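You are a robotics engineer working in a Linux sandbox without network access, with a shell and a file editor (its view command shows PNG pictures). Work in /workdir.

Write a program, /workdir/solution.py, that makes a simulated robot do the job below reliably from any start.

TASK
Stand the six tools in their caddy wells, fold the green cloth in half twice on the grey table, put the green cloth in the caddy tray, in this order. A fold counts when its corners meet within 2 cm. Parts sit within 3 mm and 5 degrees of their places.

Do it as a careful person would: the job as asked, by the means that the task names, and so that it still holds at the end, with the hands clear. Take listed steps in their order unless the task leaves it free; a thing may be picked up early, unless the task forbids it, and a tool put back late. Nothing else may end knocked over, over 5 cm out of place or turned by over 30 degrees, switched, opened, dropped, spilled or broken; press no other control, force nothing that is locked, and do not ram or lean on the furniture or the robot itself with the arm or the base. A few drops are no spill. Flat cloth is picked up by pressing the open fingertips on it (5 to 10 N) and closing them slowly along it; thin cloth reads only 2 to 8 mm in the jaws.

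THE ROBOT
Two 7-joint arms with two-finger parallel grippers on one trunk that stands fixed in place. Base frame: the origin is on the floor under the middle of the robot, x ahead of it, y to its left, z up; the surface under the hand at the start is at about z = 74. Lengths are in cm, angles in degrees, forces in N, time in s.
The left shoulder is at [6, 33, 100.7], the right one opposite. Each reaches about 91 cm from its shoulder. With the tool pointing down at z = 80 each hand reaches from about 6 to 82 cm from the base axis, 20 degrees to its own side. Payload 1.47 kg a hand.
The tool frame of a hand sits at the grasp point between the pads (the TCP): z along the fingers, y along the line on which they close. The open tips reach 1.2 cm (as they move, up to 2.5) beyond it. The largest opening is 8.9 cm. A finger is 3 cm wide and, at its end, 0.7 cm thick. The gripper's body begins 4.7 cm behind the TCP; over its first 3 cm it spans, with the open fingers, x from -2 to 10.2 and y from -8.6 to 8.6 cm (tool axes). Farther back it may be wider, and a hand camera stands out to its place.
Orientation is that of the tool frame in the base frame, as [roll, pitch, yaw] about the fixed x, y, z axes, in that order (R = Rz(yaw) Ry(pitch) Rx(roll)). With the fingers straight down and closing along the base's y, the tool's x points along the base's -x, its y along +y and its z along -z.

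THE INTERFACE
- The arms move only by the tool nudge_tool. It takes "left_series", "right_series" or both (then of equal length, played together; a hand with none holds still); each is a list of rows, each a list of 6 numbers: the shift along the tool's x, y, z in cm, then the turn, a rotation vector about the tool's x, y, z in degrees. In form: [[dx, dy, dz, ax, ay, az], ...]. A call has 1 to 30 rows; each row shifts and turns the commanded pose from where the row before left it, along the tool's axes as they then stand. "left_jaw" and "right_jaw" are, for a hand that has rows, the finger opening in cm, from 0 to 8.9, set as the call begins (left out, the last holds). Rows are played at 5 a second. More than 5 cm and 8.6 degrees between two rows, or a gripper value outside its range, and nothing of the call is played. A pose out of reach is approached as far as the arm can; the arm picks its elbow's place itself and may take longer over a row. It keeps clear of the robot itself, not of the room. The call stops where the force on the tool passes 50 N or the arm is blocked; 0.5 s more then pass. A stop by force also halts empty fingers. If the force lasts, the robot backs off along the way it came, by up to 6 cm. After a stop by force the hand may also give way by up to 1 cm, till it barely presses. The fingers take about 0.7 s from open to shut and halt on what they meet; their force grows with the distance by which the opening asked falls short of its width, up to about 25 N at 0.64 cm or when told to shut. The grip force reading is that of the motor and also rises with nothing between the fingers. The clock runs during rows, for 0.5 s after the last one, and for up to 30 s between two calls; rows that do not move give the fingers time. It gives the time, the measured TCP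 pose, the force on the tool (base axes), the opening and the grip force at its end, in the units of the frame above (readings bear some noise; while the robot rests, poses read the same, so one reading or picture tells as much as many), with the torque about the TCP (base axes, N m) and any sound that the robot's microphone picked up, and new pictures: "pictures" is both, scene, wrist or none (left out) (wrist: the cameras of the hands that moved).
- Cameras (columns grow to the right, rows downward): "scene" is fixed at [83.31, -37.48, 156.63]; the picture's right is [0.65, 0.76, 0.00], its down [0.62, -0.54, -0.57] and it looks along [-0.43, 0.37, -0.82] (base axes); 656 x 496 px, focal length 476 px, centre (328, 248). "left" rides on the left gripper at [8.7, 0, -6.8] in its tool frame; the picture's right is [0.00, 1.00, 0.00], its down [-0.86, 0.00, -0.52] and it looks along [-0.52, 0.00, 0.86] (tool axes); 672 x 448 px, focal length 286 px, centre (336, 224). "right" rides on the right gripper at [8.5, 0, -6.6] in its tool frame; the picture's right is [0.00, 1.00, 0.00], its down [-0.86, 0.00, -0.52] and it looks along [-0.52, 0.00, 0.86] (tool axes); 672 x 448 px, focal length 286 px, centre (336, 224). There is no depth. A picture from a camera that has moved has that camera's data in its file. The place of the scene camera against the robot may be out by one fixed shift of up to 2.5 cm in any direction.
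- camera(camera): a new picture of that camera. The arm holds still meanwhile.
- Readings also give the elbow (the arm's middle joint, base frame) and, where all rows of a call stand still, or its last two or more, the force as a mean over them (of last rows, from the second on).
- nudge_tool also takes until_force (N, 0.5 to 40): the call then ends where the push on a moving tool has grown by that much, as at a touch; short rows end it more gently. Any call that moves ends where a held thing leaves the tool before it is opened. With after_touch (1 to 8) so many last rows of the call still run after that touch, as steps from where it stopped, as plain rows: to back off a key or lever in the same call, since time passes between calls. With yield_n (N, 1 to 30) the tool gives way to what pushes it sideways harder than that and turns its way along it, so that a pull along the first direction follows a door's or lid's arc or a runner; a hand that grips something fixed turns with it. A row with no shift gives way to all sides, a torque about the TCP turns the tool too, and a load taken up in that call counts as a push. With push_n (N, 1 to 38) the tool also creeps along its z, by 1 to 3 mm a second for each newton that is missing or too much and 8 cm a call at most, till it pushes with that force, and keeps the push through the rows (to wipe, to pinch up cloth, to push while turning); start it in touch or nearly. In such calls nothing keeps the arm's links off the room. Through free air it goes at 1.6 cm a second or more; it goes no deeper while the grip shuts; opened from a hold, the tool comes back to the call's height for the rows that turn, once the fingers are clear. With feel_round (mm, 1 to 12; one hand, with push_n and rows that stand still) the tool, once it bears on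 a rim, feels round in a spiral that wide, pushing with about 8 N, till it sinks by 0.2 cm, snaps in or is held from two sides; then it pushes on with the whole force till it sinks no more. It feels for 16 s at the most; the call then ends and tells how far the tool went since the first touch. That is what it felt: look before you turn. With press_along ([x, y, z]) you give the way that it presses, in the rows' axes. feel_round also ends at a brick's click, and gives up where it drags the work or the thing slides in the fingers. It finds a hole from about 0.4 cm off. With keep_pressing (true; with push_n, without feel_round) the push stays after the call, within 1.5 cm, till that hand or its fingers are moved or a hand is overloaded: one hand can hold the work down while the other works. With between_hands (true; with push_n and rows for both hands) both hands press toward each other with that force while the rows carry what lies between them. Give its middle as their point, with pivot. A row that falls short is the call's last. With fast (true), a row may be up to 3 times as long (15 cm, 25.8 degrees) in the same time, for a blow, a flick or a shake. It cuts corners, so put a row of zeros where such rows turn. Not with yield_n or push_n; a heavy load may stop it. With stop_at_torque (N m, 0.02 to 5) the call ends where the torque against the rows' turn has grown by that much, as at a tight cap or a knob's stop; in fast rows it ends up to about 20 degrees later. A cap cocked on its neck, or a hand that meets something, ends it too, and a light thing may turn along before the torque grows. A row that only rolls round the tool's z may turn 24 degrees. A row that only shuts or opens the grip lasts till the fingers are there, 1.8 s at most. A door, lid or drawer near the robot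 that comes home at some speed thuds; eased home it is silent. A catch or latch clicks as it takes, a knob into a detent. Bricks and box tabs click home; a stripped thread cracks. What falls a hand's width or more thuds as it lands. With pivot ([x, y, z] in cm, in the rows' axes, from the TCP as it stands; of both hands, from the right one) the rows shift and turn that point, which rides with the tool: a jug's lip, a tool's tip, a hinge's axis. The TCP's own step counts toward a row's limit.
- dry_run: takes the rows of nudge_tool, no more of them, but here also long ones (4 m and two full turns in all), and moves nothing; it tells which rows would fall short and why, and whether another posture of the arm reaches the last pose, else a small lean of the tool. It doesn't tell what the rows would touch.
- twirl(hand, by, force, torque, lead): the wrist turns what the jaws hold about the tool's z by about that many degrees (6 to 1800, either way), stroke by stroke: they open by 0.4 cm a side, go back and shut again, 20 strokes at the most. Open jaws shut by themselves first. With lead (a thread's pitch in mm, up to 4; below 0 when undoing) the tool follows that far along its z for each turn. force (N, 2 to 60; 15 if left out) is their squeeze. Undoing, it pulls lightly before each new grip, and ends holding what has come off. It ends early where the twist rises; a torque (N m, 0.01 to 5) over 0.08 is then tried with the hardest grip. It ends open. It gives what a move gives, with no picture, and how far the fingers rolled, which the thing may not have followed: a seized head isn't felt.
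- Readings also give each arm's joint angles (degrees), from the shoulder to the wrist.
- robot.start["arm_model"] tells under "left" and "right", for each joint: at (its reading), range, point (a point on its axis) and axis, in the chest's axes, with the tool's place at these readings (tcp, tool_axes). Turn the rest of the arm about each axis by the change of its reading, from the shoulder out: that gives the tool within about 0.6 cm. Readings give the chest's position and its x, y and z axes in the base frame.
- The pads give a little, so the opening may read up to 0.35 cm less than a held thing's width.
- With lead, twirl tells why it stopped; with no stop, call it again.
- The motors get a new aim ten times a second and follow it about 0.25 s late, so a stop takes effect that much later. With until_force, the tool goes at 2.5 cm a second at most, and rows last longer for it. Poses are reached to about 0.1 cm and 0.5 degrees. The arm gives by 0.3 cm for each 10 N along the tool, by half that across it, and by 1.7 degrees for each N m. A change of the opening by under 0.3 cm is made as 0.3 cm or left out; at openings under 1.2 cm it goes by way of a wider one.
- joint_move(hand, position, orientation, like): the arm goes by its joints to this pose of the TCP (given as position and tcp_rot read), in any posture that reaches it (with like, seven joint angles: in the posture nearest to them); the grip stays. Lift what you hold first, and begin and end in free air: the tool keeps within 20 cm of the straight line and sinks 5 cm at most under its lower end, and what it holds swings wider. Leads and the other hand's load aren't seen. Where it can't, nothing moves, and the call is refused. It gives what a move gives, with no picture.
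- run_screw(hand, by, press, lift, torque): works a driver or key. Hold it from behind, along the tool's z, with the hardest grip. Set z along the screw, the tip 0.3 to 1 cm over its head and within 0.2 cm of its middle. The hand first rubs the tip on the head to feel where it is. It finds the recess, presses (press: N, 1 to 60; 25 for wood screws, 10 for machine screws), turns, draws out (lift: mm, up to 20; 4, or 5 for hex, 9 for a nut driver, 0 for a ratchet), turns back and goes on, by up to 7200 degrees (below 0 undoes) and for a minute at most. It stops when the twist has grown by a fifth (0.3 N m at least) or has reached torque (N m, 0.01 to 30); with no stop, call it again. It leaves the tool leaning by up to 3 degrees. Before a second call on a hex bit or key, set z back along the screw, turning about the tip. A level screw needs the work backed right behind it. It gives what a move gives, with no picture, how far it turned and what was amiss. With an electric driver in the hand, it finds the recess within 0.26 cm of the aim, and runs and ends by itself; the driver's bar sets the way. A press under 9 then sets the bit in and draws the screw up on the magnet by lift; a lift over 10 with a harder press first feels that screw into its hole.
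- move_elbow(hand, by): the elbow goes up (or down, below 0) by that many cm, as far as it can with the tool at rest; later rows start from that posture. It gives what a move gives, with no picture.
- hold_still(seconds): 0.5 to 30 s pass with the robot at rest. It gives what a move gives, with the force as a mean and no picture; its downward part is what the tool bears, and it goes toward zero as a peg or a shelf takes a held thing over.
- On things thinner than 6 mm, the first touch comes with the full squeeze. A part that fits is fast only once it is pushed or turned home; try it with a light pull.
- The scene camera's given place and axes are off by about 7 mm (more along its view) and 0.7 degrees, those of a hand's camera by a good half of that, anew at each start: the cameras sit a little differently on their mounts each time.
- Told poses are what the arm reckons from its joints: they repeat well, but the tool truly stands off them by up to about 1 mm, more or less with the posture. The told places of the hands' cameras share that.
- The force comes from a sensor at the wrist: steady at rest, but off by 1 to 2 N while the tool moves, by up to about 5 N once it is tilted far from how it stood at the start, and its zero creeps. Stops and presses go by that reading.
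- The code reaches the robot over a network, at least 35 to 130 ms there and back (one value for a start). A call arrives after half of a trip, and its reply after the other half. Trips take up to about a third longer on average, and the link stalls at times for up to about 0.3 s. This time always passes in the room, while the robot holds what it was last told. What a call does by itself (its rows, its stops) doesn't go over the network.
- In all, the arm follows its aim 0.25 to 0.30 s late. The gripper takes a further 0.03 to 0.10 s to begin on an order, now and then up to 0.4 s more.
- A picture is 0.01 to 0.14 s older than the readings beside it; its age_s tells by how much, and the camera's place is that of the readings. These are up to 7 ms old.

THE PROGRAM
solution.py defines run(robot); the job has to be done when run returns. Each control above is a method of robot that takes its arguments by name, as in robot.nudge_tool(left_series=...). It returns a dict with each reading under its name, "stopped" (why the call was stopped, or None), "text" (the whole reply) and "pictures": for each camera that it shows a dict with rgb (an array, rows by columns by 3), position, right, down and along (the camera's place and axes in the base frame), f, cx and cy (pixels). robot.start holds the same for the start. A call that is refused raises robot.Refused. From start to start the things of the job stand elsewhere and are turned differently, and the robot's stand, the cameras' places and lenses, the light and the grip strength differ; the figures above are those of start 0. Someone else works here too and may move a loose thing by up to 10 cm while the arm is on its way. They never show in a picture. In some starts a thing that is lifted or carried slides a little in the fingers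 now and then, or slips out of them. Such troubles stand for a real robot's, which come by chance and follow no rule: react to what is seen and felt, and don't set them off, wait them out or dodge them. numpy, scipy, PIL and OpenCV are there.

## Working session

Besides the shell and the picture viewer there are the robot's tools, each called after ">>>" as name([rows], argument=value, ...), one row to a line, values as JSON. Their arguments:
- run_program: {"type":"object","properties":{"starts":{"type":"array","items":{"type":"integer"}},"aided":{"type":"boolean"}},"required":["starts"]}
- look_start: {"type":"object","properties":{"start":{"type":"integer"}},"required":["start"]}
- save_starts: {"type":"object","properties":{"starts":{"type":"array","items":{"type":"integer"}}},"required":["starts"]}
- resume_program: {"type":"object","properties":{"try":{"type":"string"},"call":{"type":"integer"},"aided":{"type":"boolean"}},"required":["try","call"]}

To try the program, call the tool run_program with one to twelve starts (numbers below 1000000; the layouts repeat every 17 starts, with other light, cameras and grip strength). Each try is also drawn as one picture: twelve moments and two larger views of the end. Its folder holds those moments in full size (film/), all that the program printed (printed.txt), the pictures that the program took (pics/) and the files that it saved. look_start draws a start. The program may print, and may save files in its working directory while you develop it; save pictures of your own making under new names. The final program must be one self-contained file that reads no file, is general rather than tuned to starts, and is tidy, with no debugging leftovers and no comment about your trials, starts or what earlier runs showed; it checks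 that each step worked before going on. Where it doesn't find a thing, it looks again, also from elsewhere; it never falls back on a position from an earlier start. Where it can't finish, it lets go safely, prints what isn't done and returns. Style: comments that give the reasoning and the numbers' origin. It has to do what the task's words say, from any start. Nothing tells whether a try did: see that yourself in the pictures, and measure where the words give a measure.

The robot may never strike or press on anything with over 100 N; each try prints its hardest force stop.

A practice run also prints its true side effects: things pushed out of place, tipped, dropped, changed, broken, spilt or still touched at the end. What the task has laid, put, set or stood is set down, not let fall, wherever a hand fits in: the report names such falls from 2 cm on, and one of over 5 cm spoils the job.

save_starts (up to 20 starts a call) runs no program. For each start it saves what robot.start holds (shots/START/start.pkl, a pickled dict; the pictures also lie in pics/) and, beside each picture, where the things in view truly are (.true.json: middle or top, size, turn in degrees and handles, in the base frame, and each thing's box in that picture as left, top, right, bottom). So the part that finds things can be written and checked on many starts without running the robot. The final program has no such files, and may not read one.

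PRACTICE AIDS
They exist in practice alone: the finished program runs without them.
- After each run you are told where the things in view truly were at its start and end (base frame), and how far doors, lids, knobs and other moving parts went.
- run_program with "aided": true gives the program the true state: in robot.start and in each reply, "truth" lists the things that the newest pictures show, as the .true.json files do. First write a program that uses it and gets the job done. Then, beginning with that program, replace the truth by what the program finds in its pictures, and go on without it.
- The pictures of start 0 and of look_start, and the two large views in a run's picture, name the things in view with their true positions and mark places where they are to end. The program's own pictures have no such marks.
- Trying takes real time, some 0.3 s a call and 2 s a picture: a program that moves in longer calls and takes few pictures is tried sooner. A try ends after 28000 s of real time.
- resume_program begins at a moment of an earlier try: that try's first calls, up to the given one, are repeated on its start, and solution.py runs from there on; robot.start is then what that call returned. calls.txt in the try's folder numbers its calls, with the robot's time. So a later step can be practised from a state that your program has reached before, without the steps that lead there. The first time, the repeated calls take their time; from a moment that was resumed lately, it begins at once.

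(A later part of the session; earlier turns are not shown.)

```bash
cd /workdir && ls . src dev runs | head -120 && wc -l src/*.py dev/*.py && cat src/motion.py src/work.py
```

```text
.:
dev
pics
runs
shots
solution.py
src
start0
viz

dev:
base0.py
build.py
lib.py
logger.py
m_all.py
m_exp.py
m_tools.py
overview.py
p1.py
p2.py
p3.py
p4.py
p5.py
p6.py
sheet.py
show.py
t_cad.py
t_cad2.py
t_col.py
t_geo.py
t_geo2.py
t_hue.py
t_out.py
t_plan.py
t_shape.py
t_survey.py
t_tool.py
t_tool2.py
t_tool3.py
t_tool4.py
t_tool5.py
t_tool6.py
t_well.py
top.py

runs:
002_start3
003_start0
004_start0
005_start0
005_start2
005_start7
006_start0
006_start1
006_start11
006_start13
006_start2
006_start4
006_start6
006_start9
007_start1
008_start0
008_start1
008_start10
008_start12
008_start14
008_start15
008_start3
008_start4
008_start5
008_start8
009_start0
009_start1
009_start3
009_start5
010_start3
010_start8
011_start10
011_start11
011_start12
011_start13
011_start14
011_start15
011_start16
011_start2
011_start4
011_start6
011_start7
011_start9

src:
caddy.py
cloth_do.py
cloth_see.py
motion.py
tool_do.py
tool_see.py
view.py
work.py
   157 src/caddy.py
   345 src/cloth_do.py
   132 src/cloth_see.py
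   224 src/motion.py
   225 src/tool_do.py
   179 src/tool_see.py
   110 src/view.py
    98 src/work.py
    89 dev/base0.py
    11 dev/build.py
     7 dev/lib.py
    41 dev/logger.py
    12 dev/m_all.py
    44 dev/m_exp.py
     7 dev/m_tools.py
     9 dev/overview.py
    25 dev/p1.py
    14 dev/p2.py
    47 dev/p3.py
   124 dev/p4.py
    58 dev/p5.py
    30 dev/p6.py
    13 dev/sheet.py
    29 dev/show.py
    15 dev/t_cad.py
    22 dev/t_cad2.py
    24 dev/t_col.py
    78 dev/t_geo.py
    25 dev/t_geo2.py
    27 dev/t_hue.py
    47 dev/t_out.py
    14 dev/t_plan.py
    25 dev/t_shape.py
    25 dev/t_survey.py
    25 dev/t_tool.py
    36 dev/t_tool2.py
    10 dev/t_tool3.py
    12 dev/t_tool4.py
    10 dev/t_tool5.py
    29 dev/t_tool6.py
    38 dev/t_well.py
    31 dev/top.py
  2523 total
import itertools

import cv2
import numpy as np
from scipy import ndimage
from scipy.optimize import least_squares, minimize
from scipy.spatial.transform import Rotation

# ---------------------------------------------------------------------------
# Moving the hands
#
# A pose is [x, y, z, yaw, lean_x, lean_y]: the place of the shut fingertips,
# the hand's turn about the vertical (0: camera toward the robot, fingers
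# closing along y) and the degrees by which the fingers point toward +x and +y.
# ---------------------------------------------------------------------------

HANDS = ("left", "right")
SHOULDER = {"left": np.array([6.0, 33.0, 100.7]), "right": np.array([6.0, -33.0, 100.7])}
SIDE = {"left": 1, "right": -1}
OTHER = {"left": "right", "right": "left"}
TIP = 2.5    # the shut fingertips lie this far beyond the TCP
OPEN = 8.9   # the largest opening


class Setback(Exception):
    """An attempt failed; it's worth a new look and another one."""


class GiveUp(Exception):
    """A step can't be finished; the text says why."""


def unit(v):
    v = np.asarray(v, float)
    return v / (np.linalg.norm(v) + 1e-12)


def heading(v):
    return np.degrees(np.arctan2(v[1], v[0]))


def towards(degrees):
    return np.array([np.cos(np.radians(degrees)), np.sin(np.radians(degrees))])


def across(v):
    """v turned a quarter to the left."""
    return np.array([-v[1], v[0]])


def wrap(degrees, period=360.0):
    return (degrees + period / 2) % period - period / 2


def dist(a, b):
    return float(np.linalg.norm(np.asarray(a) - np.asarray(b)))


def pose(xy, z, yaw, lean=(0.0, 0.0)):
    return np.array([xy[0], xy[1], z, yaw, lean[0], lean[1]], float)


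def at_height(p, z):
    return pose(p, z, p[3], p[4:])


def axes(p):
    """The tool's axes (columns) at a pose."""
    lean = Rotation.from_rotvec([p[5], -p[4], 0.0], degrees=True)
    return (lean * Rotation.from_euler("z", p[3], degrees=True)).as_matrix() @ np.diag([-1.0, 1.0, -1.0])


def reach_left_over(hand, p):
    """How much farther (cm) the arm could stretch at this pose.

    From the arm model: the wrist joint lies 24.7 cm behind the TCP and 7.6 cm
    off the tool's axis, and comes at most 64.9 cm from the shoulder.
    """
    z = axes(p)[:, 2]
    to_shoulder = SHOULDER[hand] - (p[:3] - (TIP + 24.7) * z)
    along = to_shoulder @ z
    return 64.9 - np.hypot(along, np.linalg.norm(to_shoulder - along * z) - 7.6)


def free_yaw(hand, xy, yaw):
    """The yaw, give or take full turns, as the last joint can do it, and its room (degrees).

    That joint is at its stop where the camera points back along the arm.
    """
    arm = heading(np.asarray(xy[:2]) - SHOULDER[hand][:2])
    turn = (SIDE[hand] * (yaw - arm)) % 360
    return arm + SIDE[hand] * turn, 180 - abs(turn - 180)


def in_reach(hand, p, spare=2.5):
    """The pose, leant away from the shoulder no more than the arm needs to get there."""
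    outward = unit(p[:2] - SHOULDER[hand][:2])
    for lean in range(0, 42, 2):
        q = pose(p, p[2], p[3], p[4:] + lean * outward)
        if reach_left_over(hand, q) >= spare:
            break
    return q


def finger_tips(opening):
    """How far the fingertips lie beyond the TCP: the fingers swing back as they open."""
    return np.interp(opening, (2, 4, 6, OPEN), (TIP, 2.4, 2.1, 1.2))


def hand_boxes(opening):
    """Boxes round one half of the hand, in tool axes from the shut fingertips: (least, most).

    Finger, its root, its knuckle, the body with the camera, and the wrist.
    """
    half, tip = opening / 2, finger_tips(opening) - TIP
    return np.array([[(-1.5, half, -7), (1.5, half + 1.3, tip)],
                     [(-1.7, half, -7), (1.7, half + 2.5, tip - 3.6)],
                     [(-2.0, half, -7), (2.0, half + 4.1, tip - 5.2)],
                     [(-2.0, 0, -30), (10.2, 5.0, -7)],
                     [(-5.0, 0, -30), (5.0, 5.0, -10)]])


def hand_clearance(p, opening, balls):
    """The least distance from the hand to the balls (x, y, z, radius)."""
    local = (balls[:, :3] - p[:3]) @ axes(p)
    local[:, 1] = np.abs(local[:, 1])
    boxes = hand_boxes(opening)[:, :, None]
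    outside = np.maximum(np.maximum(boxes[:, 0] - local, local - boxes[:, 1]), 0)
    return np.min(np.linalg.norm(outside, axis=2) - balls[:, 3], initial=9.0)


def aimed(target, z, yaw, tilt=0.0, off=14.0):
    """The pose, with the fingertips at z, whose camera sees the target `off` degrees from the tool's axis."""
    p = pose((0, 0), z, yaw, -tilt * towards(yaw))
    camera = axes(p) @ (8.6, 0, -6.7 - TIP)
    ray = axes(p) @ (-np.sin(np.radians(off)), 0, np.cos(np.radians(off)))
    p[:2] = np.asarray(target[:2]) - camera[:2] - ray[:2] * (target[2] - z - camera[2]) / ray[2]
    return p


class Arms:
    """Both arms, moved by poses in the base frame."""

    def __init__(self, robot):
        self.robot = robot
        self.reading = robot.start

    def call(self, control, **arguments):
        self.reading = getattr(self.robot, control)(**arguments)
        return self.reading

    def tool_axes(self, hand):
        return Rotation.from_euler("xyz", self.reading[hand + "_tcp_rot"], degrees=True).as_matrix()

    def tcp(self, hand):
        return np.array(self.reading[hand + "_position"], float)

    def gap(self, hand):
        return self.reading[hand + "_finger_gap"]

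    def force(self, hand):
        return np.array(self.reading[hand + "_force"], float)

    def pose(self, hand):
        R = self.tool_axes(hand)
        lean = unit(R[:2, 2]) * np.degrees(np.arccos(np.clip(-R[2, 2], -1, 1)))
        upright = Rotation.from_rotvec([-lean[1], lean[0], 0.0], degrees=True).as_matrix() @ R
        # The last joint reads 180 less than the hand's turn against the arm, which tells the full turns.
        tip = self.tcp(hand) + TIP * R[:, 2]
        arm = heading(tip[:2] - SHOULDER[hand][:2])
        rough = arm + SIDE[hand] * (self.reading[hand + "_joint angles"][6] + 180)
        return pose(tip, tip[2], rough + wrap(heading(-upright[:2, 0]) - rough), lean)

    def move(self, step=4.0, turn=8.0, jaw=None, rest=0, look=False, **options):
        """Take the hands (left=, right=: a pose or a list of poses) along their ways together.

        A row is at most `step` cm and `turn` degrees long; `rest` rows stand
        still at the end. Returns whether the move ran to its end.
        """
        ways = {h: np.vstack([self.pose(h), options.pop(h)]) for h in HANDS if h in options}
        legs = np.max([self._leg_rows(way, step, turn) for way in ways.values()], axis=0)
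        marks = np.r_[0.0, np.cumsum(np.maximum(legs, 1e-3))]
        count = int(np.ceil(marks[-1]))
        times = np.linspace(0, marks[-1], count + 1)
        if step > 1.5 and "until_force" not in options:
            # A short first and last row keep held things from swinging and the arm from lagging.
            count += 1
            times = np.r_[0.0, (np.arange(1, count) - 0.5) / (count - 1), 1.0] * marks[-1]
        rows = {}
        for hand, way in ways.items():
            poses = np.column_stack([np.interp(times, marks, column) for column in way.T])
            rows[hand] = [self._row(a, b) for a, b in zip(poses, poses[1:])] + [[0.0] * 6] * rest
        for first in range(0, count + rest, 30):
            arguments = dict(options)
            for hand in rows:
                arguments[hand + "_series"] = rows[hand][first:first + 30]
                opening = jaw.get(hand) if isinstance(jaw, dict) else jaw
                if opening is not None and first == 0:
                    arguments[hand + "_jaw"] = float(opening)
            if look and first + 30 >= count + rest:
                arguments["pictures"] = "wrist"
            if self.call("nudge_tool", **arguments)["stopped"]:
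                return False
        return True

    def stay(self, hands, rows=1, jaw=None, **options):
        """Rows that stand still: for the fingers, for pressing or for a mean of the force."""
        for hand in hands:
            options[hand + "_series"] = [[0.0] * 6] * rows
            if jaw is not None:
                options[hand + "_jaw"] = float(jaw)
        return not self.call("nudge_tool", **options)["stopped"]

    @staticmethod
    def _leg_rows(way, step, turn):
        change = np.diff(way, axis=0)
        angle = np.abs(change[:, 3]) + np.linalg.norm(change[:, 4:], axis=1)
        return np.maximum(np.linalg.norm(change[:, :3], axis=1) / step, angle / turn)

    @staticmethod
    def _row(a, b):
        Ra, Rb = axes(a), axes(b)
        shift = Ra.T @ ((b[:3] - TIP * Rb[:, 2]) - (a[:3] - TIP * Ra[:, 2]))
        return [float(v) for v in np.r_[shift, Rotation.from_matrix(Ra.T @ Rb).as_rotvec(degrees=True)]]


# ---------------------------------------------------------------------------
# The workplace: what is known of the things, and how to look at them
# ---------------------------------------------------------------------------

CLEAR = 88.0  # fingertips at this height pass over the tallest tool (85.2) and any heap of cloth
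PARKED = {"left": pose((30, 45), 104, 120), "right": pose((33, -47), 104, -150)}


class Workplace:
    def __init__(self, robot):
        self.arms = Arms(robot)
        self.mount = {hand: np.zeros(6) for hand in HANDS}
        self.table = Table()
        self.caddy = None
        self.tools = the_tools()

    def go(self, **move):
        """A move that is meant to touch nothing."""
        if not self.arms.move(**move):
            raise Setback(self.arms.reading["stopped"])

    def way_to(self, hand, p):
        """The way to a pose: up, over and down."""
        here = self.arms.pose(hand)
        if dist(here[:2], p[:2]) < 1.5 and abs(here[3] - p[3]) < 10:
            return [p]
        return [at_height(here, max(here[2], CLEAR)), at_height(p, max(p[2], CLEAR)), p]

    def park(self, hand):
        if dist(self.arms.pose(hand)[:3], PARKED[hand][:3]) > 3:
            self.go(**{hand: self.way_to(hand, PARKED[hand])})

    def view(self, hand):
        """The picture that the hand's camera took at the end of the last move."""
        view = View(self.arms.reading["pictures"][hand], self.mount[hand])
        view.hide_fingers(self.arms.pose(hand)[:3], self.arms.tool_axes(hand), self.arms.gap(hand))
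        return view

    def look(self, hand, p, jaw=OPEN):
        self.go(**{hand: self.way_to(hand, in_reach(hand, p))}, jaw=jaw, rest=1, look=True)
        return self.view(hand)

    def find_caddy(self):
        """Look for the caddy, first where the left hand works best, then round that."""
        self.park("right")
        for target in ((46, 7), (46, -12), (46, 26), (62, 7), (34, 7), (46, 7)):
            view = self.look("left", aimed((*target, RIM), 109, 180, tilt=14))
            score, caddy = spot_caddy(view)
            log('spot', score, caddy and caddy.place)  # DEV
            if score > 0.42:
                self.caddy = caddy
                self.table.add(view, caddy)
                return
        raise GiveUp("I can't find the caddy")

    def calibrate(self, hand):
        """Find how the camera sits on the hand, from the caddy's edges as seen from all round.

        Its told place is off by more than the 1 mm of play that a tool has in its well.
        """
        for _ in range(4):
            self.park(OTHER[hand])
            wells = on_level(self.caddy.to_base((0, 7)), RIM)
            arm = heading(wells[:2] - SHOULDER[hand][:2])
            views, edges, caddies = [], [], []
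            for turn, z, tilt, aside in ((70, 92, 0, 0), (180, 101, 20, 7), (180, 92, 0, -7), (290, 92, 0, 0)):
                yaw = arm + SIDE[hand] * turn
                view = self.look(hand, aimed(wells + on_level(aside * towards(yaw + 90), 0), z, yaw, tilt))
                score, caddy = spot_caddy(view, self.caddy)
                if score < 0.3:
                    break
                self.table.add(view, caddy)
                caddy, found, _ = trace_caddy(view, caddy, np.zeros(6), 2.0)
                views.append(view), edges.append(found), caddies.append(caddy)
            else:
                caddy, mount, share = fit_caddy(views, edges, caddies[-1], np.zeros(6), 2.0)
                log('calibrated', hand, caddy.place, mount, share, self.table.near, self.table.left)  # DEV
                # Under half of the edges fit if the caddy was moved between the views.
                if share > 0.45:
                    self.caddy, self.mount[hand] = caddy, mount
                    return
            self.find_caddy()
        raise GiveUp("I can't see the caddy's edges well enough")

    def follow_caddy(self, hand, views):
        """Where the views show the caddy, if it's still near its known place."""
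        mount, caddy = self.mount[hand], self.caddy
        for _ in range(2):
            traced = [trace_caddy(view, caddy, mount, 0.01) for view in views]
            caddy, _, share = fit_caddy(views, [edges for _, edges, _ in traced], traced[0][0], mount, 0.01)
            score = np.mean([edge_score(view, caddy) for view in views])
            log('follow', caddy.place, share, score)  # DEV
            if share > 0.4 and score > 0.35:
                return caddy
            caddy = spot_caddy(views[0])[1] or self.caddy
        return None
```

```bash
cd /workdir && cat src/cloth_see.py src/view.py
```

```text
# ---------------------------------------------------------------------------
# Seeing the cloth
# ---------------------------------------------------------------------------

CLOTH = 31.2   # the side of the square cloth, measured lying flat
SPACING = 0.1  # cm between the points of an outline


def greenness(view):
    """About 0.33 on the cloth, 0.17 where it shines, and near 0 on grey and on teal."""
    r, g, b = cv2.split(cv2.GaussianBlur(view.rgb, (0, 0), 0.8))
    return (g - np.maximum(r, b)) / (g + 0.12)


def fit_line(points):
    middle = points.mean(axis=0)
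    direction = np.linalg.svd(points - middle, full_matrices=False)[2][0]
    return middle, direction * np.sign(direction @ (points[-1] - points[0]))


def crossing(a, u, b, v):
    return a + u * ((b - a) @ across(v)) / (u @ across(v))


class Corner:
    """A jutting point of the cloth's outline, with the two edges that run from it."""

    def __init__(self, outline, index):
        steps = np.arange(int(36 / SPACING))
        count = len(outline.points)
        lines, self.lengths, wobble = [], [], 0.0
        for way in (1, -1):
            arm = outline.points[(index + way * steps) % count]
            seen = outline.seen[(index + way * steps) % count]
            middle, direction = fit_line(arm[4:26])
            wobble = max(wobble, np.std((arm[4:26] - middle) @ across(direction)))
            lines.append((middle, direction))
            self.lengths.append(self._straight_length(arm, seen))
        self.edges = [direction for _, direction in lines]
        self.angle = np.degrees(np.arccos(np.clip(self.edges[0] @ self.edges[1], -1, 1)))
        self.inward = unit(self.edges[0] + self.edges[1])
        self.index, self.point = index, outline.points[index]
        meeting = crossing(*lines[0], *lines[1]) if 25 < self.angle < 150 else self.point
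        blunt = dist(meeting, self.point)
        if blunt < 0.5:
            self.point = meeting
        # A corner of the cloth itself that lies flat is square, sharp and straight-edged;
        # what a fold makes of the outline seldom is all three. Under 1 is a sure one.
        self.doubt = np.linalg.norm([(self.angle - 90) / 9, blunt / 0.55, wobble / 0.06])

    @staticmethod
    def _straight_length(arm, seen):
        """How far the outline runs on without a bend."""
        end = 10
        while end + 5 < len(arm) and seen[end:end + 5].all():
            chord = arm[end + 5] - arm[3]
            if np.abs((arm[3:end + 5] - arm[3]) @ across(unit(chord))).max() > 0.12 + 0.028 * np.linalg.norm(chord):
                break
            end += 5
        return dist(arm[end], arm[0])


class Outline:
    """The edge of the largest green patch in a view, as it lies on the level z."""

    def __init__(self, view, z):
        self.view, self.z = view, z
        self.green = greenness(view)
        fine = cv2.resize(self.green, None, fx=3, fy=3, interpolation=cv2.INTER_LINEAR) > 0.14
        contours = cv2.findContours(fine.astype(np.uint8), cv2.RETR_EXTERNAL, cv2.CHAIN_APPROX_NONE)[0]
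        self.area, self.corners, self.whole = 0.0, [], False
        if not contours or max(map(cv2.contourArea, contours)) < 9 * 300:
            return
        points = view.on_plane((max(contours, key=cv2.contourArea)[:, 0] - 1) / 3, z)
        points = ndimage.gaussian_filter1d(points, 2.0, axis=0, mode="wrap")
        run = np.r_[0, np.cumsum(np.linalg.norm(np.diff(points, axis=0), axis=1))]
        self.points = np.column_stack([np.interp(np.arange(0, run[-1], SPACING), run, c) for c in points.T])
        x, y = self.points.T
        self.area = (x @ np.roll(y, -1) - y @ np.roll(x, -1)) / 2
        if self.area < 0:
            self.points, self.area = self.points[::-1], -self.area
        self.middle = (self.points.min(axis=0) + self.points.max(axis=0)) / 2

        # The edge isn't the cloth's own at the picture's border or beside the black fingers.
        pixels = view.pixels(on_level(self.points, z))
        black = (cv2.blur(view.rgb.max(axis=2), (3, 3)) < 0.3) & (self.green < 0.1)
        black = cv2.morphologyEx(black.astype(np.uint8), cv2.MORPH_OPEN, np.ones((5, 5)))
        self.seen = view.inside(pixels) & (sample(cv2.dilate(black, np.ones((9, 9))), pixels) == 0)
        self.whole = self.seen.mean() > 0.99

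        ahead = np.roll(self.points, -12, axis=0) - self.points
        behind = self.points - np.roll(self.points, 12, axis=0)
        bend = wrap(heading(ahead.T) - heading(behind.T))
        clear = ndimage.minimum_filter1d(self.seen, 31, mode="wrap")
        peaks = (bend == ndimage.maximum_filter1d(bend, 21, mode="wrap")) & (bend > 35) & clear
        self.corners = [Corner(self, i) for i in np.flatnonzero(peaks)]

    def covers(self, points):
        """For each point on the table, whether the cloth lies there."""
        return sample(self.green, self.view.pixels(on_level(points, self.z))) > 0.14

    def corner_near(self, point, within):
        near = [c for c in self.corners if dist(c.point, point) < within]
        return min(near, key=lambda c: dist(c.point, point) + 0.3 * c.doubt, default=None)

    def bulge(self, a, b):
        """How far the edge between two corners strays from the straight line, the shorter way round."""
        steps = np.arange(len(self.points))
        first, last = sorted((a.index, b.index))
        between = (steps >= first) & (steps <= last)
        points = self.points[between if between.mean() < 0.5 else ~between]
        return np.abs((points - a.point) @ across(unit(b.point - a.point))).max(initial=0.0)

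    def along(self, corner, way, length):
        """The point of the edge that lies `length` from the corner, one way round or the other."""
        points = self.points[(corner.index + way * np.arange(int(1.5 * length / SPACING))) % len(self.points)]
        return points[np.argmin(np.abs(np.linalg.norm(points - corner.point, axis=1) - length))]

    def box(self, way):
        """The rectangle that fits the edge best with sides about along `way`: middle, way, length, width, misfit."""
        best = None
        for angle in heading(way) + np.arange(-20, 20.1, 0.5):
            frame = np.array([towards(angle), towards(angle + 90)])
            local = self.points @ frame.T
            low, high = np.percentile(local, (7, 93), axis=0)
            over = np.maximum(low - local, local - high)
            off = np.abs(over.max(axis=1))
            if best is None or off.mean() < best[0]:
                best = off.mean(), (low + high) / 2 @ frame, frame[0], *(high - low), off.max()
        return best[1:]


# ---------------------------------------------------------------------------
# Pictures
# ---------------------------------------------------------------------------

TABLE = 74.0  # the level of the grey table's top


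def on_level(xy, z):
    xy = np.asarray(xy, float)
    return np.concatenate([xy, np.full(xy.shape[:-1] + (1,), z)], axis=-1)


def sample(image, pixels):
    """The image's values at (column, row) places of any shape."""
    flat = np.clip(pixels.reshape(-1, 2), -2, 4000).astype(np.float32)
    padded = np.zeros((-len(flat) % 1024 + len(flat), 2), np.float32)
    padded[:len(flat)] = flat
    values = cv2.remap(image, padded.reshape(-1, 1024, 2), None, cv2.INTER_LINEAR, borderMode=cv2.BORDER_REPLICATE)
    return values.reshape(-1, *image.shape[2:])[:len(flat)].reshape(pixels.shape[:-1] + image.shape[2:])


class View:
    """One picture of a hand camera, balanced so that the grey table reads about (1, 1, 1)."""

    def __init__(self, picture, mount=np.zeros(6)):
        self.told_origin = np.array(picture["position"], float)
        self.told_axes = np.column_stack([picture["right"], picture["down"], picture["along"]])
        self.set_mount(mount)
        self.focal = picture["f"]
        self.centre = np.array([picture["cx"], picture["cy"]]) - 0.5
        rgb = picture["rgb"].astype(np.float32)
        self.size = np.array(rgb.shape[1::-1])

        # The greys ahead of the robot's own dark base (x > 25) are the table's and the caddy's.
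        some = rgb[::4, ::4]
        ahead = self.on_plane(4 * np.indices(some.shape[:2])[::-1].transpose(1, 2, 0), TABLE)[..., 0] > 25
        grey = some[ahead & (np.ptp(some, axis=2) < 0.32 * some.max(axis=2)) & (some.max(axis=2) > 45)]
        if len(grey) < 100:
            grey = np.full((1, 3), 140.0)
        self.rgb = rgb / np.float32(np.median(grey / grey[:, 1:2], axis=0) * np.percentile(grey[:, 1], 80))
        self.shade = cv2.GaussianBlur(np.log(self.rgb.mean(axis=2) + 0.08), (0, 0), 0.7)
        self.maps = {}
        self.clear = np.ones(rgb.shape[:2], np.float32)  # 0 where the hand's own fingers are

    def hide_fingers(self, tips, tool_axes, opening):
        for box, side in itertools.product(hand_boxes(opening)[:3], (1, -1)):
            corners = np.array(list(itertools.product(*box.T))) * (1, side, 1) + (0, -0.1 * side, 0.1)
            outline = np.clip(self.pixels(tips + corners @ tool_axes.T), -3000, 3000)
            cv2.fillConvexPoly(self.clear, cv2.convexHull(outline.astype(np.int32)), 0.0)

    def set_mount(self, mount):
        """Correct the camera's told place by a shift (cm) and a turn (degrees) in its own axes."""
        self.origin = self.told_origin + self.told_axes @ mount[:3]
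        self.axes = self.told_axes @ Rotation.from_rotvec(mount[3:], degrees=True).as_matrix()

    def pixels(self, points):
        local = (np.asarray(points) - self.origin) @ self.axes
        return self.centre + self.focal * local[..., :2] / np.maximum(local[..., 2:], 1e-3)

    def on_plane(self, pixels, z):
        """Where the pixels' rays meet the level z, as x, y."""
        flat = (np.asarray(pixels, float) - self.centre) / self.focal
        rays = flat @ self.axes[:, :2].T + self.axes[:, 2]
        return self.origin[:2] + rays[..., :2] * (z - self.origin[2]) / np.minimum(rays[..., 2:], -1e-3)

    def inside(self, pixels, margin=2):
        return np.all((pixels >= margin) & (pixels <= self.size - 1 - margin), axis=-1)


def strongest_step(image, pixels, normals, within):
    """Where the image rises most steeply along each normal, `within` pixels either way, and how steeply."""
    offsets = np.arange(-within - 0.5, within + 0.75, 0.5)
    line = sample(image, pixels[:, None] + offsets[:, None] * normals[:, None])
    slope = line[:, 2:] - line[:, :-2]
    peak = np.clip(np.argmax(slope, axis=1), 1, slope.shape[1] - 2)
    before, at, after = (slope[np.arange(len(peak)), peak + k] for k in (-1, 0, 1))
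    fine = np.clip((before - after) / np.minimum(2 * (before - 2 * at + after), -1e-6), -1, 1)
    found = pixels + (offsets[peak + 1] + 0.5 * fine)[:, None] * normals
    return found, np.where((at >= before) & (at >= after), at, 0.0)


class Table:
    """The grey table's near and left edges, which run along the base's axes, from all views so far."""

    def __init__(self):
        self.xs, self.ys = np.arange(10, 60, 0.5), np.arange(-50, 55, 0.5)
        self.cells = np.stack(np.meshgrid(self.xs, self.ys, indexing="ij"), axis=-1)
        self.seen, self.grey = np.zeros((2,) + self.cells.shape[:2])
        self.near = self.left = None

    def add(self, view, caddy):
        pixels = view.pixels(on_level(self.cells, TABLE))
        rgb = sample(cv2.blur(view.rgb, (3, 3)), pixels)
        bright = rgb.max(axis=2)
        # The caddy and the cloth hide the table; the floor and the bench are wood, the robot's base is dark.
        seen = view.inside(pixels) & (sample(view.clear, pixels) > 0.5) & (caddy.outside(self.cells) > 1.5)
        seen &= rgb[..., 1] < 1.15 * rgb[..., ::2].max(axis=2)
        self.seen += seen
        self.grey += seen & (np.ptp(rgb, axis=2) < 0.17 * bright) & (bright > 0.6)
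        # Each edge is where it parts the grey cells from the others best.
        surplus = np.sign(2 * self.grey - self.seen)
        self.left = self.ys[np.argmax(np.cumsum(surplus[self.xs > 28].sum(axis=0)))]
        self.near = self.xs[np.argmin(np.cumsum(surplus[:, self.ys < self.left].sum(axis=1)))] + 0.5

    def inside(self, xy):
        """How far the points lie inside these two edges."""
        xy = np.asarray(xy, float)
        return np.minimum(xy[..., 0] - self.near, self.left - xy[..., 1])
```

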